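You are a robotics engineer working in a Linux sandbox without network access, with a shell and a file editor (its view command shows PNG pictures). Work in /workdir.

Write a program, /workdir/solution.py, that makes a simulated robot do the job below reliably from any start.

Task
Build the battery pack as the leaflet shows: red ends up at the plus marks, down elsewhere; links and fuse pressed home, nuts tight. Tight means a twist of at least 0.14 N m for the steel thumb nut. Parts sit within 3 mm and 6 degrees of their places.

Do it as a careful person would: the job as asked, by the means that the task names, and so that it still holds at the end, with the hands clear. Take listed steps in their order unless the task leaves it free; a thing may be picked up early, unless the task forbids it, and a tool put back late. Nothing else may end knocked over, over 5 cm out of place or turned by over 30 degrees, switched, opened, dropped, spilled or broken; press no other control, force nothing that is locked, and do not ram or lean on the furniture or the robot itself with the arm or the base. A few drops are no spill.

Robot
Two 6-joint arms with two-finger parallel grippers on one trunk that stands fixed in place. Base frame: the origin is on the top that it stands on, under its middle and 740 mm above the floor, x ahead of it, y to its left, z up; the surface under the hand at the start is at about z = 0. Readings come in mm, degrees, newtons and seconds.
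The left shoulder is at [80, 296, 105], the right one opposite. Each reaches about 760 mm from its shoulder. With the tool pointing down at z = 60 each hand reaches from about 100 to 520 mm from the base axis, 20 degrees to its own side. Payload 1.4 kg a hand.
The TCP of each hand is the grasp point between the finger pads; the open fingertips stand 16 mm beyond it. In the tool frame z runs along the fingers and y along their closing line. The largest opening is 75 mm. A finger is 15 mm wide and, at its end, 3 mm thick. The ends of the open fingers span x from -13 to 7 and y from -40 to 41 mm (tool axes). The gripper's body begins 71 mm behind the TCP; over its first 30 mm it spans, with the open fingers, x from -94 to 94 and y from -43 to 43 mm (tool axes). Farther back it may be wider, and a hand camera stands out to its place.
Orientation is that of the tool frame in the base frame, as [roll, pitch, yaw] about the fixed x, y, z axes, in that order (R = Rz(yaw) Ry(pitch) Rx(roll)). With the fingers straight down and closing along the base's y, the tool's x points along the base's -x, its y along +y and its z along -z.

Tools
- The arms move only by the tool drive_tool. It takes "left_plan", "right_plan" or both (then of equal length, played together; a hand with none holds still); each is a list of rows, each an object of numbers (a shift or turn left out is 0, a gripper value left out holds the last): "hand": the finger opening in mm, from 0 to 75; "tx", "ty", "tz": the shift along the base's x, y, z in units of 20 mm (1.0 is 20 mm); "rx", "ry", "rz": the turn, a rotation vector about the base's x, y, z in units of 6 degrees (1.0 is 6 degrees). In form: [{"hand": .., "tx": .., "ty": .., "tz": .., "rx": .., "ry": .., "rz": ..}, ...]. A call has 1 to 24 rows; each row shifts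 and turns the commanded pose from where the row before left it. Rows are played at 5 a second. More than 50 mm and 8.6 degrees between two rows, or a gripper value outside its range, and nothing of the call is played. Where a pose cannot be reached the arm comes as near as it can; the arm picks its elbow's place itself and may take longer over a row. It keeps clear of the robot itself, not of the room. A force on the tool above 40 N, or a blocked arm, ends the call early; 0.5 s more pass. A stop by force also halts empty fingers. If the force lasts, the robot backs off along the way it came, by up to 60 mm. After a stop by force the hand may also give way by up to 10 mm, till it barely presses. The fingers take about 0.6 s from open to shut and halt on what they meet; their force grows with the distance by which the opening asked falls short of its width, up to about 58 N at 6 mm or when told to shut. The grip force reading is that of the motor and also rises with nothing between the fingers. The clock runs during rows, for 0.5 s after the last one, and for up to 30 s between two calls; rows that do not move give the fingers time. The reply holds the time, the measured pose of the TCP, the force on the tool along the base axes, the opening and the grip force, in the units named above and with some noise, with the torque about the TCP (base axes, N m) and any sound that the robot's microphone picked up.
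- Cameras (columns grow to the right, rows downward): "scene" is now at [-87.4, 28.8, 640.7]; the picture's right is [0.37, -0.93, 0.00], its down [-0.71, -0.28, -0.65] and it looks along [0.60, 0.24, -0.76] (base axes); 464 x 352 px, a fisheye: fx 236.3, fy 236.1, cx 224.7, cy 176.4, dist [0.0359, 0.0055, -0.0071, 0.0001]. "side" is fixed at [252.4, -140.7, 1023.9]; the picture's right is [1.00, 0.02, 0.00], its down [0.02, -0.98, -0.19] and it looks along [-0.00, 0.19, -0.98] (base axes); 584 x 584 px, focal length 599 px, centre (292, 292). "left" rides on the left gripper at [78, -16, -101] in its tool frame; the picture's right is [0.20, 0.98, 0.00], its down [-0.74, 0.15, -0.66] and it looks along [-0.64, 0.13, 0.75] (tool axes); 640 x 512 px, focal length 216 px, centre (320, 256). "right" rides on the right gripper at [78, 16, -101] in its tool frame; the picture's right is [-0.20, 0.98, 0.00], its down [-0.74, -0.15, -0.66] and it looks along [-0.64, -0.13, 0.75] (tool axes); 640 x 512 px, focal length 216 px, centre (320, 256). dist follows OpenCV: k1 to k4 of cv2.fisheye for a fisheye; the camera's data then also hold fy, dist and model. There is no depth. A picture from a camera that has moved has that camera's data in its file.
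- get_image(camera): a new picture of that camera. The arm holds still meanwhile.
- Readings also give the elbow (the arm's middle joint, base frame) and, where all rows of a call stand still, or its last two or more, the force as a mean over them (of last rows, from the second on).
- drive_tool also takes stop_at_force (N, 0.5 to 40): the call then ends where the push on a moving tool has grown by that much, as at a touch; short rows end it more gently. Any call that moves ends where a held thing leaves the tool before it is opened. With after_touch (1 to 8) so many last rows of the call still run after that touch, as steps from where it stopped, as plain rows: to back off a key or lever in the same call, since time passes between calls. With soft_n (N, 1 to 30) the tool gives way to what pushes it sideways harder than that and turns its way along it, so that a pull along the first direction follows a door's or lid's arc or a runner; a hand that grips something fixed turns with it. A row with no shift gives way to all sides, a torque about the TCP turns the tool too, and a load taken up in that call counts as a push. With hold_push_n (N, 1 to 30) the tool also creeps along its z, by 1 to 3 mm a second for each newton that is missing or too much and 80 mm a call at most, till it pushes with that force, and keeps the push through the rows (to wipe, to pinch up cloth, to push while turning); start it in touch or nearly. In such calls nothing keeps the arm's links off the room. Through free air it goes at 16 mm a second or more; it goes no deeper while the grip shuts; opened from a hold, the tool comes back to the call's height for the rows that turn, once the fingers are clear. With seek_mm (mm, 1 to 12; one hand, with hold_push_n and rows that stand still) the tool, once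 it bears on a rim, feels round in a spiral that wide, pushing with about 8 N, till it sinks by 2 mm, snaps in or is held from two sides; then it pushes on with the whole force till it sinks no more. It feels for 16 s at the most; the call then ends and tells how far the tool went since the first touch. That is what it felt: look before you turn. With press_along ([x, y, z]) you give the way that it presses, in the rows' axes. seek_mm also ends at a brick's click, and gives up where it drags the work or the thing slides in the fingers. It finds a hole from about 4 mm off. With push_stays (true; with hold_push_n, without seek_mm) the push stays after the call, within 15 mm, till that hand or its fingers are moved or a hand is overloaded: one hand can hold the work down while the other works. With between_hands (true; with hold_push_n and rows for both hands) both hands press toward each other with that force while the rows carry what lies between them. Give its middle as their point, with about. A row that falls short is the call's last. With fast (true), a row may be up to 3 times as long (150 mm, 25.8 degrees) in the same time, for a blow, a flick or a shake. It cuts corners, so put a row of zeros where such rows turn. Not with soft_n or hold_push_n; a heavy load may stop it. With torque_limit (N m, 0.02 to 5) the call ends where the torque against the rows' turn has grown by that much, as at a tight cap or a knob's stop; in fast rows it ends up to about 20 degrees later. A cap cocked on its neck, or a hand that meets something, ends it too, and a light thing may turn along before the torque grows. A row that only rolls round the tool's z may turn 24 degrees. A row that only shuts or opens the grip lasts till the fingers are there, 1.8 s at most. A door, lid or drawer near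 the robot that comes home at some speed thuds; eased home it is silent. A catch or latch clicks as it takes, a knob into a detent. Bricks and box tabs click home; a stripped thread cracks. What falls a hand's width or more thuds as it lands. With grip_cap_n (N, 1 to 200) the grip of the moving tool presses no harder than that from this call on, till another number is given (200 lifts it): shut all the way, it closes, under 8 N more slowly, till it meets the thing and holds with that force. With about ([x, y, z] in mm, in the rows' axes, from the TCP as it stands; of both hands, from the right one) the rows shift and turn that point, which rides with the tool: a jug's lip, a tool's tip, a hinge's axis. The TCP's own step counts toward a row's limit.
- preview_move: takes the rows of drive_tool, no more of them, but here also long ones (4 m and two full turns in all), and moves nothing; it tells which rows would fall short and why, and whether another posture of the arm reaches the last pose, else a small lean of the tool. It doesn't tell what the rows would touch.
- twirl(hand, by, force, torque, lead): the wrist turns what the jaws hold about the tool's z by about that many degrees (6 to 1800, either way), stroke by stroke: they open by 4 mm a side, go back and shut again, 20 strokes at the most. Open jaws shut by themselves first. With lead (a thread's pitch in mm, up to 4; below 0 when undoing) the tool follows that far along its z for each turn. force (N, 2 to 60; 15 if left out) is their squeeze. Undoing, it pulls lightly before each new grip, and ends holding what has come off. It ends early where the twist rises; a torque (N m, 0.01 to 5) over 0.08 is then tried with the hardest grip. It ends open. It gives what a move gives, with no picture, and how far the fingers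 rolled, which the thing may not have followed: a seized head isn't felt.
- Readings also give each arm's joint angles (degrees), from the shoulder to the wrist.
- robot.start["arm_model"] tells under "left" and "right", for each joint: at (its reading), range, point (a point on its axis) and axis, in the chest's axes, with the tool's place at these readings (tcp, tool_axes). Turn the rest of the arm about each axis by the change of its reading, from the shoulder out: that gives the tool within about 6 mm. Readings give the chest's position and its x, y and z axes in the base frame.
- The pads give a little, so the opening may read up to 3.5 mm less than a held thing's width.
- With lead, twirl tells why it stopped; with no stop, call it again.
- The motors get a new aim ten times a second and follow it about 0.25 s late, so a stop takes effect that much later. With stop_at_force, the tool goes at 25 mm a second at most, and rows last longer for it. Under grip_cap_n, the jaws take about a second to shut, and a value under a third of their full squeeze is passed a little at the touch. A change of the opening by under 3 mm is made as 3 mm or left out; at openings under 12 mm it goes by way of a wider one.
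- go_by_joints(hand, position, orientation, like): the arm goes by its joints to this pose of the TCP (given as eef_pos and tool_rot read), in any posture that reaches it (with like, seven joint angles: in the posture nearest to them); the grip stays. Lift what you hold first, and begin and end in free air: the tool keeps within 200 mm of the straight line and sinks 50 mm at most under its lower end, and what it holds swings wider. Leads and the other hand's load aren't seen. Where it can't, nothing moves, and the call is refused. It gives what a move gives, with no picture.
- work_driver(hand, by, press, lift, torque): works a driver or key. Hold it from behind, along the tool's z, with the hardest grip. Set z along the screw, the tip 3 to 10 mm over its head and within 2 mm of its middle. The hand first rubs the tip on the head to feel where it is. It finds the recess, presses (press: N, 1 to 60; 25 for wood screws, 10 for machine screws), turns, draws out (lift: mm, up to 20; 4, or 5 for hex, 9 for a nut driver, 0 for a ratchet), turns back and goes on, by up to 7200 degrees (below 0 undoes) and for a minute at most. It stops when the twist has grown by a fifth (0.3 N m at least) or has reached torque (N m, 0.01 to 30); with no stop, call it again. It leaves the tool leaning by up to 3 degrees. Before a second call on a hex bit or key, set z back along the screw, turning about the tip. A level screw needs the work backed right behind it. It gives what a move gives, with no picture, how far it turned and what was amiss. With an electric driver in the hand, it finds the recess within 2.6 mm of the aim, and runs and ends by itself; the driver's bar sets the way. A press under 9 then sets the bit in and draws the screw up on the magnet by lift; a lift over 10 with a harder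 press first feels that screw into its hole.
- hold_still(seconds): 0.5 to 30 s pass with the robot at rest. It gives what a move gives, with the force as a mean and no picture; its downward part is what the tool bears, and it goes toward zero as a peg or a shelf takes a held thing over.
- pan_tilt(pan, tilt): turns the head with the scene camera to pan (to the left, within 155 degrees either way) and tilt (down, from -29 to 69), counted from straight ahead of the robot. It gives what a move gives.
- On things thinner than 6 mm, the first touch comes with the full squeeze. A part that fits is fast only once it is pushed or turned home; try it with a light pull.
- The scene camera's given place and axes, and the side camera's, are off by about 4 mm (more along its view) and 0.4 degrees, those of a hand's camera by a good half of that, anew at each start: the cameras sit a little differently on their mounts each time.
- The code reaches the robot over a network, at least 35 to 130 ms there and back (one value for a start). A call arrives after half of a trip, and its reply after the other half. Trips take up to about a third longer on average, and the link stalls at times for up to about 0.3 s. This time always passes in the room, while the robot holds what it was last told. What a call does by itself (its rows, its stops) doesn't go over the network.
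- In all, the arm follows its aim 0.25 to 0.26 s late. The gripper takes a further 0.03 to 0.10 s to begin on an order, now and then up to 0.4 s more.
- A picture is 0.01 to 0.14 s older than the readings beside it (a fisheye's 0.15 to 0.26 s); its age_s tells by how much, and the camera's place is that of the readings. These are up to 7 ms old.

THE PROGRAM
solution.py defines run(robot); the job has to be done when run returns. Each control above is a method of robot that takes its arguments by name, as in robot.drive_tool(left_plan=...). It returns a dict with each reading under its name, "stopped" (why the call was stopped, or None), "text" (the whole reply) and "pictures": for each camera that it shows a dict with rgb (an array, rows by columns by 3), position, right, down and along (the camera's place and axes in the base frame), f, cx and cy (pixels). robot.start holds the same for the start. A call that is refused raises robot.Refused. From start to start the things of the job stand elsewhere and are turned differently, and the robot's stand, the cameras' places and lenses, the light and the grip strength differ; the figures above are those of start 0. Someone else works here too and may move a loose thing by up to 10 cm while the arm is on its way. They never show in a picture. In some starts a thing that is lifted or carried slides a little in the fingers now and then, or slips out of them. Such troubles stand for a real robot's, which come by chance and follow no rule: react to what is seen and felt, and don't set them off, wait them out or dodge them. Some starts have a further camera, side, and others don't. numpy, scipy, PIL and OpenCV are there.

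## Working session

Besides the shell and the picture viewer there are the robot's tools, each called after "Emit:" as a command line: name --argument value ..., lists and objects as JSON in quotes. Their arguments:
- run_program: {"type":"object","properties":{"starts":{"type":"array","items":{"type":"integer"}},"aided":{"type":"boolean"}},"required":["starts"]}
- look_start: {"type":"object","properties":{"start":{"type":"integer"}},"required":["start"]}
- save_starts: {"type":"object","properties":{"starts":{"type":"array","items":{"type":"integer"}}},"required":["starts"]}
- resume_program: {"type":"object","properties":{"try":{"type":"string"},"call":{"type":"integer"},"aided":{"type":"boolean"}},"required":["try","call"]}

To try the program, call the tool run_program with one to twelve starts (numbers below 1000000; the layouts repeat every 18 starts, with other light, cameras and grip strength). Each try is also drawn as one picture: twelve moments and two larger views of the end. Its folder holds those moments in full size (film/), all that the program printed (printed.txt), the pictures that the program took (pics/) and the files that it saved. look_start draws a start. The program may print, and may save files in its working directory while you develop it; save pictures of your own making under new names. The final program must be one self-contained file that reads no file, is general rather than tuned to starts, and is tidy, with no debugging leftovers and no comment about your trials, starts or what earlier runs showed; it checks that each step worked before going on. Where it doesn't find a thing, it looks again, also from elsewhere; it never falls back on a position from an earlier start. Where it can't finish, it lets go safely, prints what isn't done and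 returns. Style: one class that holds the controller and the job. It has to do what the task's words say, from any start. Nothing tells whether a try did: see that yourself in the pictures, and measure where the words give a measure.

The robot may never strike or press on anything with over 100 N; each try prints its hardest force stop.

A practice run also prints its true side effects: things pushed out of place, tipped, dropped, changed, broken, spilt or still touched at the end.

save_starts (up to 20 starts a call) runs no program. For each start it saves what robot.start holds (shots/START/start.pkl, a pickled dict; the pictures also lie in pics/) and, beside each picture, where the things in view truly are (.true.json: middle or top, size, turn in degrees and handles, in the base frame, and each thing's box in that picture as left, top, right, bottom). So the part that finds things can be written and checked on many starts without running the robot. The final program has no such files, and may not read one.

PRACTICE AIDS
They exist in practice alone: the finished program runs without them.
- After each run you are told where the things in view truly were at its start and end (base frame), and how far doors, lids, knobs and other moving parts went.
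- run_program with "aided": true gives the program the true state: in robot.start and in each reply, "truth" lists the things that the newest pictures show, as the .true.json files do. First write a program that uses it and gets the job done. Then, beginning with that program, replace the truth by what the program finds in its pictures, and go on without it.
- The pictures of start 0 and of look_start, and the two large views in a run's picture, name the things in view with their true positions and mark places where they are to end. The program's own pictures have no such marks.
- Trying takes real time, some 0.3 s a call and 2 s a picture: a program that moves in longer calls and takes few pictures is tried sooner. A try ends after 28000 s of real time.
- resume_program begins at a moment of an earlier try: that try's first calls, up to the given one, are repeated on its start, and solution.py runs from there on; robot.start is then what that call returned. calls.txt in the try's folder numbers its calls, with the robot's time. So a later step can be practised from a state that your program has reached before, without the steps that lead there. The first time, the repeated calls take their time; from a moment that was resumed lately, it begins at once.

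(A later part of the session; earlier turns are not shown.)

Emit:
run_program --starts '[76,74,90,93,96,97,98,99,100,101,102,107]' --aided true

```text
start 76: the program ran to its end; ended at 2009 s after 1463 calls; force stops 0; side effects: none; picture: runs/030_start76/film.png
truly, at the start (base frame, mm): light blue lithium cell middle [227.0, 229.0, 43.0], turned 35.0 degrees; light blue lithium cell middle [175.0, 186.0, 9.0], turned -90.0 degrees; light blue lithium cell middle [201.0, 297.0, 9.0], turned 23.0 degrees; light blue lithium cell middle [358.0, 255.0, 43.0], turned 172.0 degrees; light blue lithium cell middle [469.0, 177.0, 33.0], turned -169.0 degrees; light blue lithium cell middle [427.0, 123.0, 43.0], turned -159.0 degrees; light blue lithium cell middle [448.0, -123.0, 43.0], turned -46.0 degrees; light blue lithium cell middle [478.0, 124.0, 33.0], turned 174.0 degrees; white cell holder middle [253.0, -10.0, 22.0], turned -90.0 degrees; black spacer middle [476.0, 34.0, 7.0], turned -177.0 degrees; black spacer middle [453.0, -228.0, 17.0], turned 126.0 degrees; protection board middle [425.0, -10.0, 25.0], turned -90.0 degrees; orange link middle [194.0, -186.0, 12.0], turned 180.0 degrees; orange link middle [343.0, -302.0, 9.0], turned -75.0 degrees; orange link middle [318.0, -205.0, 17.0], turned -174.0 degrees; orange link middle [200.0, -269.0, 12.0], turned 180.0 degrees
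truly, at the end (base frame, mm): light blue lithium cell middle [363.0, -51.0, 50.0], turned -26.0 degrees; light blue lithium cell middle [363.0, 33.0, 50.0], turned -84.0 degrees; light blue lithium cell middle [327.0, 5.0, 50.0], turned -177.0 degrees; light blue lithium cell middle [327.0, -51.0, 50.0], turned -128.0 degrees; light blue lithium cell middle [328.0, 33.0, 50.0], turned 161.0 degrees; light blue lithium cell middle [363.0, 5.0, 50.0], turned -173.0 degrees; light blue lithium cell middle [327.0, -23.0, 50.0], turned -33.0 degrees; light blue lithium cell middle [363.0, -24.0, 50.0], turned -24.0 degrees; white cell holder middle [345.0, -10.0, 78.0], turned -90.0 degrees; black spacer middle [346.0, 62.0, 89.0], turned 176.0 degrees; black spacer middle [345.0, -82.0, 89.0], turned 151.0 degrees; protection board middle [345.0, -10.0, 103.0], turned -91.0 degrees; orange link middle [345.0, -52.0, 84.0], turned 90.0 degrees; orange link middle [346.0, 32.0, 84.0], turned -91.0 degrees; orange link middle [346.0, 4.0, 84.0], turned -91.0 degrees; orange link middle [345.0, -24.0, 84.0], turned 90.0 degrees
calls 1463 pics 432 sim 2009 cpu 223 wait 3091

start 74: the program ran to its end; ended at 2855 s after 1666 calls; force stops 0; side effects: none; picture: runs/030_start74/film.png
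truly, at the start (base frame, mm): light blue lithium cell middle [157.0, 216.0, 33.0], turned -172.0 degrees; light blue lithium cell middle [324.0, 229.0, 33.0], turned -121.0 degrees; light blue lithium cell middle [168.0, 168.0, 43.0], turned 29.0 degrees; light blue lithium cell middle [174.0, 82.0, 43.0], turned 89.0 degrees; light blue lithium cell middle [431.0, 139.0, 33.0], turned -92.0 degrees; light blue lithium cell middle [321.0, 72.0, 43.0], turned 80.0 degrees; light blue lithium cell middle [388.0, 151.0, 43.0], turned 17.0 degrees; light blue lithium cell middle [428.0, 102.0, 33.0], turned -71.0 degrees; white cell holder middle [203.0, -60.0, 22.0], turned -90.0 degrees; black spacer middle [433.0, -19.0, 7.0], turned -38.0 degrees; black spacer middle [366.0, 50.0, 17.0], turned -167.0 degrees; protection board middle [375.0, -60.0, 25.0], turned -90.0 degrees; orange link middle [66.0, -164.0, 7.0], turned 28.0 degrees; orange link middle [334.0, -383.0, 7.0], turned 177.0 degrees; orange link middle [239.0, -188.0, 17.0], turned -24.0 degrees; steel thumb nut middle [332.0, -260.0, 17.0], turned 150.0 degrees
truly, at the end (base frame, mm): light blue lithium cell middle [278.0, -46.0, 50.0], turned 52.0 degrees; light blue lithium cell middle [278.0, -102.0, 50.0], turned -57.0 degrees; light blue lithium cell middle [313.0, -102.0, 50.0], turned -16.0 degrees; light blue lithium cell middle [277.0, -74.0, 50.0], turned 58.0 degrees; light blue lithium cell middle [313.0, -74.0, 50.0], turned 107.0 degrees; light blue lithium cell middle [277.0, -18.0, 50.0], turned 97.0 degrees; light blue lithium cell middle [313.0, -46.0, 50.0], turned -73.0 degrees; light blue lithium cell middle [313.0, -18.0, 50.0], turned 87.0 degrees; white cell holder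 middle [295.0, -60.0, 78.0], turned -90.0 degrees; black spacer middle [433.0, -19.0, 7.0], turned -38.0 degrees; black spacer middle [366.0, 50.0, 17.0], turned -167.0 degrees; protection board middle [375.0, -60.0, 25.0], turned -90.0 degrees; orange link middle [73.0, -173.0, 7.0], turned 23.0 degrees; orange link middle [295.0, -18.0, 84.0], turned -90.0 degrees; orange link middle [295.0, -46.0, 84.0], turned -90.0 degrees; orange link middle [295.0, -102.0, 84.0], turned 90.0 degrees
calls 1666 pics 609 sim 2855 cpu 384 wait 2395

start 90: the program ran to its end; ended at 3352 s after 2243 calls; force stops 2, the hardest at 56 N; side effects: none; picture: runs/030_start90/film.png
truly, at the start (base frame, mm): light blue lithium cell middle [248.0, 354.0, 9.0], turned 0.0 degrees; light blue lithium cell middle [297.0, 353.0, 9.0], turned 0.0 degrees; light blue lithium cell middle [205.0, 243.0, 33.0], turned 61.0 degrees; light blue lithium cell middle [243.0, 194.0, 43.0], turned -179.0 degrees; light blue lithium cell middle [452.0, 193.0, 43.0], turned 124.0 degrees; light blue lithium cell middle [402.0, 182.0, 43.0], turned 166.0 degrees; light blue lithium cell middle [469.0, 86.0, 33.0], turned 169.0 degrees; light blue lithium cell middle [404.0, 223.0, 43.0], turned -90.0 degrees; white cell holder middle [253.0, 40.0, 22.0], turned -90.0 degrees; black spacer middle [472.0, -139.0, 7.0], turned 28.0 degrees; black spacer middle [454.0, -166.0, 17.0], turned -126.0 degrees; protection board middle [426.0, -39.0, 23.0], turned 93.0 degrees; orange link middle [320.0, -187.0, 17.0], turned 177.0 degrees; orange link middle [365.0, -279.0, 7.0], turned 170.0 degrees; orange link middle [78.0, -96.0, 7.0], turned -86.0 degrees; orange link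 middle [126.0, -213.0, 7.0], turned 177.0 degrees
truly, at the end (base frame, mm): light blue lithium cell middle [363.0, 25.0, 50.0], turned 167.0 degrees; light blue lithium cell middle [327.0, -3.0, 50.0], turned -175.0 degrees; light blue lithium cell middle [327.0, 53.0, 50.0], turned -31.0 degrees; light blue lithium cell middle [327.0, 81.0, 50.0], turned 122.0 degrees; light blue lithium cell middle [363.0, -3.0, 50.0], turned 111.0 degrees; light blue lithium cell middle [363.0, 53.0, 50.0], turned 135.0 degrees; light blue lithium cell middle [363.0, 81.0, 50.0], turned 134.0 degrees; light blue lithium cell middle [327.0, 25.0, 50.0], turned -121.0 degrees; white cell holder middle [345.0, 39.0, 78.0], turned -90.0 degrees; black spacer middle [345.0, 111.0, 89.0], turned -21.0 degrees; black spacer middle [346.0, -33.0, 89.0], turned -93.0 degrees; protection board middle [346.0, 39.0, 103.0], turned -90.0 degrees; orange link middle [345.0, 25.0, 84.0], turned -90.0 degrees; orange link middle [344.0, 81.0, 84.0], turned -88.0 degrees; orange link middle [345.0, 53.0, 84.0], turned 91.0 degrees; orange link middle [346.0, -3.0, 86.0], turned -90.0 degrees
calls 2243 pics 674 sim 3352 cpu 415 wait 5619

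start 93: the program ran to its end; ended at 3937 s after 2587 calls; force stops 0; side effects: pack base tipped; picture: runs/030_start93/film.png
truly, at the start (base frame, mm): light blue lithium cell middle [224.0, 8.0, 43.0], turned -4.0 degrees; light blue lithium cell middle [312.0, 23.0, 43.0], turned 38.0 degrees; light blue lithium cell middle [222.0, 91.0, 43.0], turned -134.0 degrees; light blue lithium cell middle [241.0, -27.0, 43.0], turned 45.0 degrees; light blue lithium cell middle [358.0, 67.0, 43.0], turned -90.0 degrees; light blue lithium cell middle [333.0, -46.0, 43.0], turned 89.0 degrees; light blue lithium cell middle [367.0, -40.0, 43.0], turned 41.0 degrees; light blue lithium cell middle [443.0, 2.0, 43.0], turned -172.0 degrees; white cell holder middle [253.0, -160.0, 22.0], turned -90.0 degrees; black spacer middle [468.0, -295.0, 7.0], turned -77.0 degrees; black spacer middle [387.0, -373.0, 17.0], turned 79.0 degrees; protection board middle [460.0, -117.0, 16.0], turned -89.0 degrees; orange link middle [287.0, -299.0, 17.0], turned -51.0 degrees; orange link middle [338.0, -440.0, 7.0], turned -93.0 degrees; orange link middle [149.0, -334.0, 7.0], turned 148.0 degrees; orange link middle [217.0, -532.0, 7.0], turned -130.0 degrees
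truly, at the end (base frame, mm): light blue lithium cell middle [311.0, -143.0, 68.0], turned -120.0 degrees; light blue lithium cell middle [322.0, -117.0, 68.0], turned 67.0 degrees; light blue lithium cell middle [288.0, -194.0, 32.0], turned -129.0 degrees; light blue lithium cell middle [301.0, -169.0, 32.0], turned 68.0 degrees; light blue lithium cell middle [313.0, -144.0, 32.0], turned 52.0 degrees; light blue lithium cell middle [325.0, -119.0, 33.0], turned 62.0 degrees; light blue lithium cell middle [287.0, -193.0, 69.0], turned 69.0 degrees; light blue lithium cell middle [299.0, -168.0, 68.0], turned 76.0 degrees; white cell holder middle [281.0, -143.0, 50.0], turned -116.0 degrees; black spacer middle [302.0, -74.0, 50.0], turned -120.0 degrees; black spacer middle [239.0, -204.0, 50.0], turned 62.0 degrees; protection board middle [258.0, -133.0, 50.0], turned -116.0 degrees; orange link middle [281.0, -128.0, 50.0], turned 64.0 degrees; orange link middle [293.0, -103.0, 49.0], turned 64.0 degrees; orange link middle [269.0, -153.0, 50.0], turned 64.0 degrees; steel thumb nut middle [225.0, -197.0, 49.0], turned 63.0 degrees
calls 2587 pics 820 sim 3937 cpu 401 wait 5016

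start 96: the program ran to its end; ended at 2082 s after 1543 calls; force stops 0; side effects: none; picture: runs/030_start96/film.png
truly, at the start (base frame, mm): light blue lithium cell middle [262.0, 54.0, 43.0], turned 93.0 degrees; light blue lithium cell middle [232.0, 184.0, 43.0], turned 123.0 degrees; light blue lithium cell middle [346.0, 251.0, 9.0], turned 180.0 degrees; light blue lithium cell middle [173.0, 114.0, 9.0], turned 90.0 degrees; light blue lithium cell middle [445.0, 104.0, 43.0], turned -55.0 degrees; light blue lithium cell middle [454.0, 158.0, 43.0], turned 21.0 degrees; light blue lithium cell middle [357.0, 167.0, 43.0], turned -177.0 degrees; light blue lithium cell middle [494.0, 53.0, 9.0], turned 92.0 degrees; white cell holder middle [253.0, -60.0, 22.0], turned -90.0 degrees; black spacer middle [378.0, -263.0, 17.0], turned 114.0 degrees; black spacer middle [345.0, -257.0, 17.0], turned 88.0 degrees; protection board middle [465.0, -138.0, 14.0], turned -94.0 degrees; orange link middle [354.0, -323.0, 17.0], turned -86.0 degrees; orange link middle [225.0, -197.0, 17.0], turned 172.0 degrees; orange link middle [283.0, -182.0, 17.0], turned -94.0 degrees; orange link middle [169.0, -331.0, 7.0], turned 13.0 degrees
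truly, at the end (base frame, mm): light blue lithium cell middle [327.0, -73.0, 50.0], turned 78.0 degrees; light blue lithium cell middle [363.0, -101.0, 50.0], turned 91.0 degrees; light blue lithium cell middle [327.0, -101.0, 50.0], turned -110.0 degrees; light blue lithium cell middle [327.0, -45.0, 50.0], turned 121.0 degrees; light blue lithium cell middle [363.0, -45.0, 50.0], turned -71.0 degrees; light blue lithium cell middle [363.0, -17.0, 50.0], turned 11.0 degrees; light blue lithium cell middle [327.0, -17.0, 50.0], turned -177.0 degrees; light blue lithium cell middle [363.0, -73.0, 50.0], turned 11.0 degrees; white cell holder middle [345.0, -59.0, 78.0], turned -90.0 degrees; black spacer middle [345.0, 13.0, 89.0], turned 156.0 degrees; black spacer middle [345.0, -131.0, 89.0], turned 104.0 degrees; protection board middle [346.0, -59.0, 103.0], turned -90.0 degrees; orange link middle [345.0, -17.0, 84.0], turned -91.0 degrees; orange link middle [345.0, -45.0, 84.0], turned -91.0 degrees; orange link middle [345.0, -101.0, 84.0], turned 90.0 degrees; orange link middle [345.0, -73.0, 84.0], turned 90.0 degrees
calls 1543 pics 416 sim 2082 cpu 259 wait 3090

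start 97: the program did not end by itself; ended at 1328 s after 992 calls; force stops 0; side effects: none; picture: runs/030_start97/film.png
truly, at the start (base frame, mm): light blue lithium cell middle [286.0, 180.0, 33.0], turned -74.0 degrees; light blue lithium cell middle [266.0, 10.0, 43.0], turned 2.0 degrees; light blue lithium cell middle [172.0, 28.0, 43.0], turned -132.0 degrees; light blue lithium cell middle [222.0, 15.0, 43.0], turned -90.0 degrees; light blue lithium cell middle [308.0, 117.0, 43.0], turned -90.0 degrees; light blue lithium cell middle [400.0, 120.0, 43.0], turned 99.0 degrees; light blue lithium cell middle [396.0, 35.0, 43.0], turned -169.0 degrees; light blue lithium cell middle [310.0, 39.0, 43.0], turned -10.0 degrees; white cell holder middle [203.0, -110.0, 22.0], turned -90.0 degrees; black spacer middle [417.0, -310.0, 7.0], turned -151.0 degrees; black spacer middle [426.0, -125.0, 7.0], turned 38.0 degrees; protection board middle [375.0, -110.0, 25.0], turned -90.0 degrees; orange link middle [333.0, -353.0, 17.0], turned 22.0 degrees; orange link middle [238.0, -303.0, 17.0], turned -95.0 degrees; orange link middle [271.0, -429.0, 7.0], turned 168.0 degrees; steel thumb nut middle [284.0, -222.0, 17.0], turned 102.0 degrees
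truly, at the end (base frame, mm): light blue lithium cell middle [313.0, -68.0, 50.0], turned 132.0 degrees; light blue lithium cell middle [277.0, -68.0, 50.0], turned 2.0 degrees; light blue lithium cell middle [277.0, -124.0, 50.0], turned -169.0 degrees; light blue lithium cell middle [313.0, -152.0, 50.0], turned -120.0 degrees; light blue lithium cell middle [277.0, -152.0, 50.0], turned -149.0 degrees; light blue lithium cell middle [313.0, -124.0, 50.0], turned 51.0 degrees; light blue lithium cell middle [277.0, -96.0, 50.0], turned -116.0 degrees; light blue lithium cell middle [313.0, -96.0, 50.0], turned -26.0 degrees; white cell holder middle [295.0, -110.0, 78.0], turned -90.0 degrees; black spacer middle [417.0, -310.0, 7.0], turned -151.0 degrees; black spacer middle [426.0, -125.0, 7.0], turned 38.0 degrees; protection board middle [375.0, -110.0, 25.0], turned -90.0 degrees; orange link middle [295.0, -152.0, 84.0], turned 90.0 degrees; orange link middle [295.0, -96.0, 84.0], turned 90.0 degrees; orange link middle [295.0, -68.0, 84.0], turned -91.0 degrees; orange link middle [295.0, -124.0, 84.0], turned 90.0 degrees

start 98: the program ran to its end; ended at 3284 s after 2014 calls; force stops 0; side effects: none; picture: runs/030_start98/film.png
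truly, at the start (base frame, mm): light blue lithium cell middle [213.0, 421.0, 33.0], turned 126.0 degrees; light blue lithium cell middle [254.0, 397.0, 43.0], turned -60.0 degrees; light blue lithium cell middle [298.0, 454.0, 9.0], turned -1.0 degrees; light blue lithium cell middle [372.0, 402.0, 43.0], turned -137.0 degrees; light blue lithium cell middle [407.0, 290.0, 43.0], turned 2.0 degrees; light blue lithium cell middle [448.0, 308.0, 43.0], turned 157.0 degrees; light blue lithium cell middle [342.0, 276.0, 43.0], turned 173.0 degrees; light blue lithium cell middle [476.0, 231.0, 33.0], turned -107.0 degrees; white cell holder middle [253.0, 140.0, 22.0], turned -90.0 degrees; black spacer middle [387.0, -70.0, 17.0], turned -176.0 degrees; black spacer middle [464.0, -85.0, 6.0], turned -89.0 degrees; protection board middle [425.0, 140.0, 25.0], turned -90.0 degrees; orange link middle [295.0, -45.0, 17.0], turned -60.0 degrees; orange link middle [314.0, -143.0, 7.0], turned -101.0 degrees; orange link middle [136.0, -64.0, 7.0], turned 112.0 degrees; orange link middle [177.0, -148.0, 7.0], turned 151.0 degrees
truly, at the end (base frame, mm): light blue lithium cell middle [327.0, 155.0, 50.0], turned 23.0 degrees; light blue lithium cell middle [327.0, 99.0, 50.0], turned -150.0 degrees; light blue lithium cell middle [362.0, 126.0, 50.0], turned 152.0 degrees; light blue lithium cell middle [363.0, 182.0, 50.0], turned -14.0 degrees; light blue lithium cell middle [327.0, 183.0, 50.0], turned -27.0 degrees; light blue lithium cell middle [363.0, 154.0, 50.0], turned 127.0 degrees; light blue lithium cell middle [327.0, 127.0, 50.0], turned 142.0 degrees; light blue lithium cell middle [363.0, 98.0, 50.0], turned -122.0 degrees; white cell holder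 middle [345.0, 140.0, 78.0], turned -90.0 degrees; black spacer middle [346.0, 212.0, 89.0], turned -160.0 degrees; protection board middle [345.0, 140.0, 103.0], turned -91.0 degrees; orange link middle [345.0, 154.0, 84.0], turned -91.0 degrees; orange link middle [345.0, 126.0, 84.0], turned -90.0 degrees; orange link middle [344.0, 98.0, 84.0], turned -91.0 degrees; steel thumb nut middle [331.0, 98.0, 105.0], turned -73.0 degrees; steel thumb nut middle [345.0, 213.0, 105.0], turned -101.0 degrees
calls 2014 pics 688 sim 3284 cpu 460 wait 3530

start 99: the program ran to its end; ended at 1924 s after 1332 calls; force stops 0; side effects: none; picture: runs/030_start99/film.png
truly, at the start (base frame, mm): light blue lithium cell middle [324.0, 184.0, 43.0], turned -159.0 degrees; light blue lithium cell middle [228.0, 269.0, 43.0], turned 147.0 degrees; light blue lithium cell middle [404.0, 326.0, 33.0], turned -72.0 degrees; light blue lithium cell middle [224.0, 183.0, 43.0], turned 110.0 degrees; light blue lithium cell middle [477.0, 154.0, 33.0], turned 45.0 degrees; light blue lithium cell middle [365.0, 185.0, 43.0], turned -102.0 degrees; light blue lithium cell middle [450.0, 206.0, 43.0], turned -14.0 degrees; light blue lithium cell middle [472.0, -14.0, 33.0], turned 136.0 degrees; white cell holder middle [253.0, 40.0, 22.0], turned -90.0 degrees; black spacer middle [452.0, -186.0, 17.0], turned -57.0 degrees; black spacer middle [435.0, -135.0, 17.0], turned 33.0 degrees; protection board middle [425.0, 40.0, 25.0], turned -90.0 degrees; orange link middle [109.0, -61.0, 7.0], turned -40.0 degrees; orange link middle [121.0, -148.0, 7.0], turned 116.0 degrees; orange link middle [307.0, -75.0, 17.0], turned 102.0 degrees; orange link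 middle [247.0, -244.0, 13.0], turned -90.0 degrees
truly, at the end (base frame, mm): light blue lithium cell middle [327.0, 83.0, 50.0], turned -159.0 degrees; light blue lithium cell middle [326.0, -1.0, 50.0], turned 9.0 degrees; light blue lithium cell middle [363.0, 83.0, 50.0], turned -51.0 degrees; light blue lithium cell middle [362.0, 55.0, 50.0], turned 79.0 degrees; light blue lithium cell middle [363.0, 26.0, 50.0], turned -15.0 degrees; light blue lithium cell middle [327.0, 27.0, 50.0], turned -131.0 degrees; light blue lithium cell middle [362.0, -1.0, 50.0], turned -44.0 degrees; light blue lithium cell middle [327.0, 54.0, 50.0], turned 148.0 degrees; white cell holder middle [344.0, 41.0, 78.0], turned -91.0 degrees; black spacer middle [344.0, -31.0, 89.0], turned -28.0 degrees; black spacer middle [351.0, 119.0, 89.0], turned 30.0 degrees; protection board middle [345.0, 41.0, 103.0], turned -90.0 degrees; orange link middle [345.0, 83.0, 84.0], turned -91.0 degrees; orange link middle [345.0, 55.0, 84.0], turned -93.0 degrees; orange link middle [344.0, -1.0, 84.0], turned 90.0 degrees; orange link middle [344.0, 27.0, 84.0], turned -93.0 degrees
calls 1332 pics 386 sim 1924 cpu 220 wait 3114

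start 100: the program ran to its end; ended at 1678 s after 1277 calls; force stops 0; side effects: none; picture: runs/030_start100/film.png
truly, at the start (base frame, mm): light blue lithium cell middle [170.0, 172.0, 9.0], turned 90.0 degrees; light blue lithium cell middle [247.0, 253.0, 9.0], turned -180.0 degrees; light blue lithium cell middle [363.0, 204.0, 43.0], turned 56.0 degrees; light blue lithium cell middle [299.0, 221.0, 33.0], turned -130.0 degrees; light blue lithium cell middle [472.0, 89.0, 33.0], turned 77.0 degrees; light blue lithium cell middle [341.0, 61.0, 43.0], turned -167.0 degrees; light blue lithium cell middle [478.0, 125.0, 33.0], turned -31.0 degrees; light blue lithium cell middle [474.0, 170.0, 33.0], turned -55.0 degrees; white cell holder middle [253.0, -60.0, 22.0], turned -90.0 degrees; black spacer middle [392.0, -205.0, 17.0], turned -138.0 degrees; black spacer middle [380.0, -282.0, 17.0], turned -34.0 degrees; protection board middle [425.0, -60.0, 25.0], turned -90.0 degrees; orange link middle [176.0, -161.0, 7.0], turned 36.0 degrees; orange link middle [295.0, -245.0, 17.0], turned 15.0 degrees; orange link middle [193.0, -217.0, 9.0], turned 166.0 degrees; orange link middle [163.0, -303.0, 7.0], turned -162.0 degrees
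truly, at the end (base frame, mm): light blue lithium cell middle [364.0, -17.0, 50.0], turned 10.0 degrees; light blue lithium cell middle [328.0, -101.0, 50.0], turned 13.0 degrees; light blue lithium cell middle [328.0, -45.0, 50.0], turned 35.0 degrees; light blue lithium cell middle [327.0, -17.0, 50.0], turned -145.0 degrees; light blue lithium cell middle [364.0, -101.0, 50.0], turned 90.0 degrees; light blue lithium cell middle [328.0, -73.0, 50.0], turned -165.0 degrees; light blue lithium cell middle [364.0, -45.0, 50.0], turned -59.0 degrees; light blue lithium cell middle [363.0, -73.0, 50.0], turned 117.0 degrees; white cell holder middle [346.0, -59.0, 78.0], turned -90.0 degrees; black spacer middle [345.0, 13.0, 89.0], turned -108.0 degrees; black spacer middle [346.0, -131.0, 89.0], turned 2.0 degrees; protection board middle [346.0, -59.0, 103.0], turned -90.0 degrees; orange link middle [346.0, -101.0, 84.0], turned 91.0 degrees; orange link middle [346.0, -17.0, 84.0], turned -90.0 degrees; orange link middle [346.0, -45.0, 84.0], turned 91.0 degrees; orange link middle [346.0, -73.0, 84.0], turned 91.0 degrees
calls 1277 pics 391 sim 1678 cpu 200 wait 2687

start 101: the program ran to its end; ended at 2121 s after 1519 calls; force stops 0; side effects: none; picture: runs/030_start101/film.png
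truly, at the start (base frame, mm): light blue lithium cell middle [426.0, 407.0, 43.0], turned -132.0 degrees; light blue lithium cell middle [467.0, 409.0, 33.0], turned -59.0 degrees; light blue lithium cell middle [223.0, 398.0, 43.0], turned -31.0 degrees; light blue lithium cell middle [301.0, 405.0, 43.0], turned 89.0 degrees; light blue lithium cell middle [423.0, 267.0, 43.0], turned -152.0 degrees; light blue lithium cell middle [471.0, 231.0, 33.0], turned 62.0 degrees; light blue lithium cell middle [470.0, 323.0, 33.0], turned -23.0 degrees; light blue lithium cell middle [363.0, 259.0, 43.0], turned 42.0 degrees; white cell holder middle [253.0, 140.0, 22.0], turned -90.0 degrees; black spacer middle [392.0, -65.0, 17.0], turned 76.0 degrees; black spacer middle [427.0, 15.0, 17.0], turned -178.0 degrees; protection board middle [425.0, 140.0, 25.0], turned -90.0 degrees; orange link middle [96.0, 33.0, 7.0], turned 84.0 degrees; orange link middle [216.0, -25.0, 17.0], turned -175.0 degrees; orange link middle [324.0, -178.0, 7.0], turned 1.0 degrees; orange link middle [93.0, -130.0, 7.0], turned 81.0 degrees
truly, at the end (base frame, mm): light blue lithium cell middle [362.0, 126.0, 50.0], turned -78.0 degrees; light blue lithium cell middle [362.0, 182.0, 50.0], turned 134.0 degrees; light blue lithium cell middle [363.0, 154.0, 50.0], turned -121.0 degrees; light blue lithium cell middle [326.0, 126.0, 50.0], turned 30.0 degrees; light blue lithium cell middle [362.0, 98.0, 50.0], turned 178.0 degrees; light blue lithium cell middle [326.0, 98.0, 50.0], turned 75.0 degrees; light blue lithium cell middle [327.0, 154.0, 50.0], turned 100.0 degrees; light blue lithium cell middle [326.0, 182.0, 50.0], turned 12.0 degrees; white cell holder middle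 [344.0, 140.0, 78.0], turned -90.0 degrees; black spacer middle [345.0, 68.0, 89.0], turned 77.0 degrees; black spacer middle [345.0, 212.0, 89.0], turned -179.0 degrees; protection board middle [344.0, 139.0, 103.0], turned -90.0 degrees; orange link middle [344.0, 154.0, 84.0], turned -90.0 degrees; orange link middle [344.0, 126.0, 84.0], turned -90.0 degrees; orange link middle [344.0, 182.0, 84.0], turned -90.0 degrees; orange link middle [344.0, 98.0, 84.0], turned -90.0 degrees
calls 1519 pics 455 sim 2121 cpu 232 wait 3296

start 102: the program ran to its end; ended at 2029 s after 1468 calls; force stops 0; side effects: none; picture: runs/030_start102/film.png
truly, at the start (base frame, mm): light blue lithium cell middle [246.0, 202.0, 43.0], turned -46.0 degrees; light blue lithium cell middle [242.0, 44.0, 43.0], turned 83.0 degrees; light blue lithium cell middle [468.0, 178.0, 33.0], turned 167.0 degrees; light blue lithium cell middle [201.0, 71.0, 33.0], turned 135.0 degrees; light blue lithium cell middle [358.0, 167.0, 43.0], turned -90.0 degrees; light blue lithium cell middle [358.0, 123.0, 43.0], turned -90.0 degrees; light blue lithium cell middle [404.0, 167.0, 43.0], turned -90.0 degrees; light blue lithium cell middle [400.0, -173.0, 43.0], turned -178.0 degrees; white cell holder middle [253.0, -60.0, 22.0], turned -90.0 degrees; black spacer middle [461.0, 117.0, 7.0], turned -138.0 degrees; black spacer middle [447.0, -187.0, 17.0], turned 97.0 degrees; protection board middle [439.0, 10.0, 24.0], turned -79.0 degrees; orange link middle [138.0, -170.0, 7.0], turned 114.0 degrees; orange link middle [309.0, -207.0, 17.0], turned 24.0 degrees; orange link middle [317.0, -346.0, 7.0], turned 83.0 degrees; orange link middle [303.0, -393.0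, 7.0], turned -77.0 degrees
truly, at the end (base frame, mm): light blue lithium cell middle [363.0, -17.0, 50.0], turned 121.0 degrees; light blue lithium cell middle [327.0, -17.0, 50.0], turned 113.0 degrees; light blue lithium cell middle [363.0, -73.0, 50.0], turned -60.0 degrees; light blue lithium cell middle [363.0, -101.0, 50.0], turned 119.0 degrees; light blue lithium cell middle [363.0, -45.0, 50.0], turned -106.0 degrees; light blue lithium cell middle [328.0, -101.0, 50.0], turned 89.0 degrees; light blue lithium cell middle [327.0, -45.0, 50.0], turned -135.0 degrees; light blue lithium cell middle [327.0, -73.0, 50.0], turned -148.0 degrees; white cell holder middle [345.0, -59.0, 78.0], turned -90.0 degrees; black spacer middle [346.0, 13.0, 89.0], turned -180.0 degrees; black spacer middle [346.0, -131.0, 89.0], turned 124.0 degrees; protection board middle [346.0, -59.0, 103.0], turned -90.0 degrees; orange link middle [345.0, -73.0, 84.0], turned -90.0 degrees; orange link middle [345.0, -101.0, 84.0], turned 90.0 degrees; orange link middle [345.0, -17.0, 84.0], turned -90.0 degrees; orange link middle [345.0, -45.0, 84.0], turned -90.0 degrees
calls 1468 pics 406 sim 2029 cpu 257 wait 3178

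start 107: the program ran to its end; ended at 1808 s after 1270 calls; force stops 0; side effects: none; picture: runs/030_start107/film.png
truly, at the start (base frame, mm): light blue lithium cell middle [233.0, 285.0, 43.0], turned -26.0 degrees; light blue lithium cell middle [239.0, 191.0, 43.0], turned 106.0 degrees; light blue lithium cell middle [384.0, 329.0, 33.0], turned 5.0 degrees; light blue lithium cell middle [456.0, 324.0, 33.0], turned -168.0 degrees; light blue lithium cell middle [404.0, 267.0, 43.0], turned -71.0 degrees; light blue lithium cell middle [354.0, 182.0, 43.0], turned 79.0 degrees; light blue lithium cell middle [395.0, 166.0, 43.0], turned -4.0 degrees; light blue lithium cell middle [477.0, 67.0, 33.0], turned 114.0 degrees; white cell holder middle [253.0, 40.0, 22.0], turned -90.0 degrees; black spacer middle [444.0, 104.0, 17.0], turned 180.0 degrees; black spacer middle [411.0, 115.0, 17.0], turned -133.0 degrees; protection board middle [437.0, -73.0, 22.0], turned 100.0 degrees; orange link middle [399.0, -244.0, 9.0], turned -89.0 degrees; orange link middle [141.0, -61.0, 7.0], turned 37.0 degrees; orange link middle [202.0, -159.0, 7.0], turned 178.0 degrees; orange link middle [137.0, -205.0, 7.0], turned -175.0 degrees
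truly, at the end (base frame, mm): light blue lithium cell middle [326.0, -1.0, 50.0], turned -150.0 degrees; light blue lithium cell middle [362.0, -1.0, 50.0], turned 76.0 degrees; light blue lithium cell middle [327.0, 55.0, 50.0], turned 27.0 degrees; light blue lithium cell middle [363.0, 54.0, 50.0], turned -131.0 degrees; light blue lithium cell middle [327.0, 83.0, 50.0], turned 64.0 degrees; light blue lithium cell middle [327.0, 27.0, 50.0], turned -34.0 degrees; light blue lithium cell middle [364.0, 82.0, 50.0], turned -84.0 degrees; white cell holder middle [345.0, 41.0, 78.0], turned -90.0 degrees; black spacer middle [345.0, -32.0, 89.0], turned -120.0 degrees; black spacer middle [346.0, 113.0, 89.0], turned -133.0 degrees; protection board middle [345.0, 41.0, 103.0], turned -90.0 degrees; orange link middle [346.0, 55.0, 84.0], turned 90.0 degrees; orange link middle [345.0, 83.0, 84.0], turned -90.0 degrees; orange link middle [345.0, -1.0, 84.0], turned -91.0 degrees; orange link middle [345.0, 27.0, 84.0], turned -91.0 degrees; steel thumb nut middle [345.0, 112.0, 105.0], turned -10.0 degrees
calls 1270 pics 376 sim 1808 cpu 193 wait 2979
```

```bash
cd /workdir && for k in 74 76 90 93 96 97 98 99 100 101 102 107; do f=runs/030_start$k/out.txt; echo "== $k snaps $(grep -c 'heard: snap' $f) tight $(grep -c 'tight True' $f) lines $(wc -l < $f)"; tail -n 2 $f | cut -c1-250; done; wc src/*.py
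```

```text
== 74 snaps 3 tight 0 lines 1109
Trying anew: a link had to be looked for again.
Not done: links; spacers; board; nuts; fuse.
== 76 snaps 5 tight 2 lines 1207
   standing 1 right fuse e0.82/58 o0.52 [-0.3 -0.0 -0.1] 0.2deg 
The battery pack is built.
== 90 snaps 4 tight 2 lines 1770
   standing 1 right fuse e0.74/69 o0.56 FAR [0.4 0.0 3.9] 1.2deg 
Not done: fuse.
== 93 snaps 4 tight 2 lines 1974
Trying anew: a fuse had to be looked for again.
Not done: links; fuse.
== 96 snaps 5 tight 2 lines 1234
   standing 1 right fuse e0.75/71 o0.49 FAR [0.2 -0.0 1.7] 0.7deg 
The battery pack is built.
== 97 snaps 4 tight 0 lines 898
   standing 1 right link e0.72/64 o0.93 [0.1 0.0 0.2] 0.2deg ERR [-0.0 0.0 -1.1]
== call 992 t=1328 spacer 2 cpu 206
== 98 snaps 4 tight 1 lines 1514
Trying anew: a nut had to be looked for again.
Not done: nuts; fuse.
== 99 snaps 5 tight 2 lines 1126
   standing 1 right fuse e0.90/66 o0.53 FAR [-0.1 0.0 1.6] 1.0deg 
The battery pack is built.
== 100 snaps 5 tight 2 lines 1157
   standing 1 right fuse e0.69/69 o0.52 FAR [0.4 -0.0 2.3] 1.2deg 
The battery pack is built.
== 101 snaps 5 tight 2 lines 1329
   standing 1 right fuse e0.82/67 o0.51 [-0.1 -0.0 -0.1] 0.2deg 
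The battery pack is built.
== 102 snaps 5 tight 2 lines 1190
   standing 1 right fuse e0.74/70 o0.58 FAR [0.3 -0.0 1.7] 0.7deg 
The battery pack is built.
== 107 snaps 5 tight 2 lines 1103
   standing 1 right fuse e0.90/66 o0.53 [0.0 -0.0 0.1] 0.2deg 
The battery pack is built.
   276   1634  11666 src/a_geom.py
   121   1126   7372 src/b2_things.py
   147    994   7418 src/b_model.py
   420   3078  24001 src/c2_find.py
   343   2446  18546 src/c_vision.py
   168   1330   9534 src/d_grips.py
   276   1598  13610 src/e1_motion.py
   168   1173  10450 src/e2_look.py
   204   1559  14385 src/e3_plan.py
   388   2413  20711 src/e4_handle.py
   126    670   5983 src/e5_job.py
  2637  18021 143676 total
```

```bash
cd /workdir && cat src/e5_job.py
```

```text
    # ------------------------------------------------------------ the job

    def prepare(self):
        """Finds the fixture, calibrates both hands and finds the parts."""
        self.find_fixture()
        for hand in HANDS:
            self.back_off(hand)
        views = self.survey(20)
        for hand in HANDS:
            self.calibrate(hand, views)
        leaflet = leaflet_in(views)
        self.leaflet, self.surveyed = self.leaflet if leaflet is None else leaflet, True
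        self.detect(views, LOOKS)
        self.plus = plus_marks(views, self.scenery() + self.resting())
        self.base = base_shape(self.plus)
        self.stages = self.leaflet_steps()

    def leaflet_steps(self):
        """The steps of the leaflet: a name, a kind of part and the places that it goes to."""
        upright = [shift(x, y, SEAT_FLOOR) for (x, y), plus in zip(SEATS, self.plus) if plus]
        inverted = [shift(x, y, SEAT_FLOOR + 65) @ UPSIDE_DOWN for (x, y), plus in zip(SEATS, self.plus) if not plus]
        stages = [("cells, red end up", "cell", upright), ("cells, red end down", "cell", inverted),
                  ("cell holder", "holder", [shift(z=SHOULDER)]),
                  ("links", "link", [shift(0, y, SHOULDER + 8) for y in ROWS]),
                  ("spacers", "spacer", [shift(0, y, SHOULDER + 8) for y in STUDS]),
                  ("board", "board", [shift(z=SHOULDER + 22)]),
                  ("nuts", "nut", [shift(0, y, SHOULDER + 23.6) for y in STUDS]),
                  ("fuse", "fuse", [shift(0, FUSE_Y, SHOULDER + 31.6) @ spin(z=90)])]
        return [SimpleNamespace(name=name, kind=kind,
                                goals=[SimpleNamespace(frame=frame, part=None, done=False, tries=0) for frame in frames])
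                for name, kind, frames in stages]

    def advance(self, kind, goals):
        """Makes one move toward filling one of these goals."""
        parts = [part for part in self.parts if part.kind == kind and part.place is None]
        if not parts:
            self.detect(self.survey(20), [kind])
            raise Setback("a %s had to be looked for again" % kind)
        strays = [part for part in parts if distance_to(self.base, part.frame[None, :3, 3] * (1, 1, 0) + 20 * UP)[0] < 5]
        parts = [part for part in parts if part.hand] or strays or parts
        move = self.plan(parts, goals)
        part = move.part if move else parts[0]
        point, loose = apply(part.frame, middle_of(part.form)), part.hand is None
        try:
            if move is None:
                raise Lost(part, "no way to handle the %s" % kind)
            move.act(move)
        except Setback as trouble:
            self.barred += [move.tool] if move else []
            if loose and part.hand is None:
                self.misses.append(point)
                if self.misgiving(point) > 0.2:
                    raise Lost(part, str(trouble)) from trouble
            raise

    def complete(self, stage):
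        """Works at a step of the leaflet; returns whether all its parts are in."""
        patience = 10 + 2 * len(stage.goals)
        for _ in range(4 * patience):
            empty = [goal for goal in stage.goals if goal.part is None]
            slack = [goal for goal in stage.goals if goal.part and not goal.done and goal.tries < 3]
            if not patience or not empty + slack:
                break
            try:
                if slack:
                    self.fasten(slack[0])
                else:
                    self.advance(stage.kind, empty)
            except Setback as trouble:
                print("Trying anew: %s." % trouble)
                patience -= 1
                if isinstance(trouble, Lost) and trouble.part.hand is None:
                    self.recover(trouble.part, stage.goals)
        return all(goal.part for goal in stage.goals)

    def recover(self, part, goals):
        """Takes back that a part is in its place, if it was thought to be, and finds it."""
        if part.place:
            part.place.part, part.place.done, part.place = None, False, None
        with contextlib.suppress(Setback):
            self.find_again(part, goals)

    def review(self):
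        """Looks whether the parts that were put in still stand in their places; those that do not are to do again."""
        views = self.close_views((SHOULDER + 12) * UP, 3)
        for part in [part for part in self.parts if part.place and views]:
            found = self.standing(part, part.frame, views)
            if found.count > 60 and not found.right:
                print("Trying anew: a %s is not seen in its place." % part.kind)
                self.recover(part, [part.place])

    def finish(self):
        """Puts down what a hand still holds, takes both hands clear and tells what is not done."""
        for hand, arm in self.arms.items():
            with contextlib.suppress(Setback):
                move = arm.part and self.shedding(arm.part)
                if move:
                    self.put_down(move)
        for hand in HANDS:
            with contextlib.suppress(Setback):
                self.park(hand)
        undone = [stage.name for stage in self.stages or self.leaflet_steps() if not all(goal.done for goal in stage.goals)]
        print("Not done: %s." % "; ".join(undone) if undone else "The battery pack is built.")

    def assemble(self):
        for _ in range(2 * len(self.stages)):
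            stage = next((stage for stage in self.stages if not all(goal.part for goal in stage.goals)), None)
            if stage is None or not self.complete(stage):
                break
            if stage.kind == "cell":
                self.review()
        self.finish()

    def build(self):
        for _ in range(3):
            try:
                self.prepare()
                break
            except Setback as trouble:
                print("Trying anew: %s." % trouble)
        self.assemble()


def run(robot):
    PackBuilder(robot).build()
```

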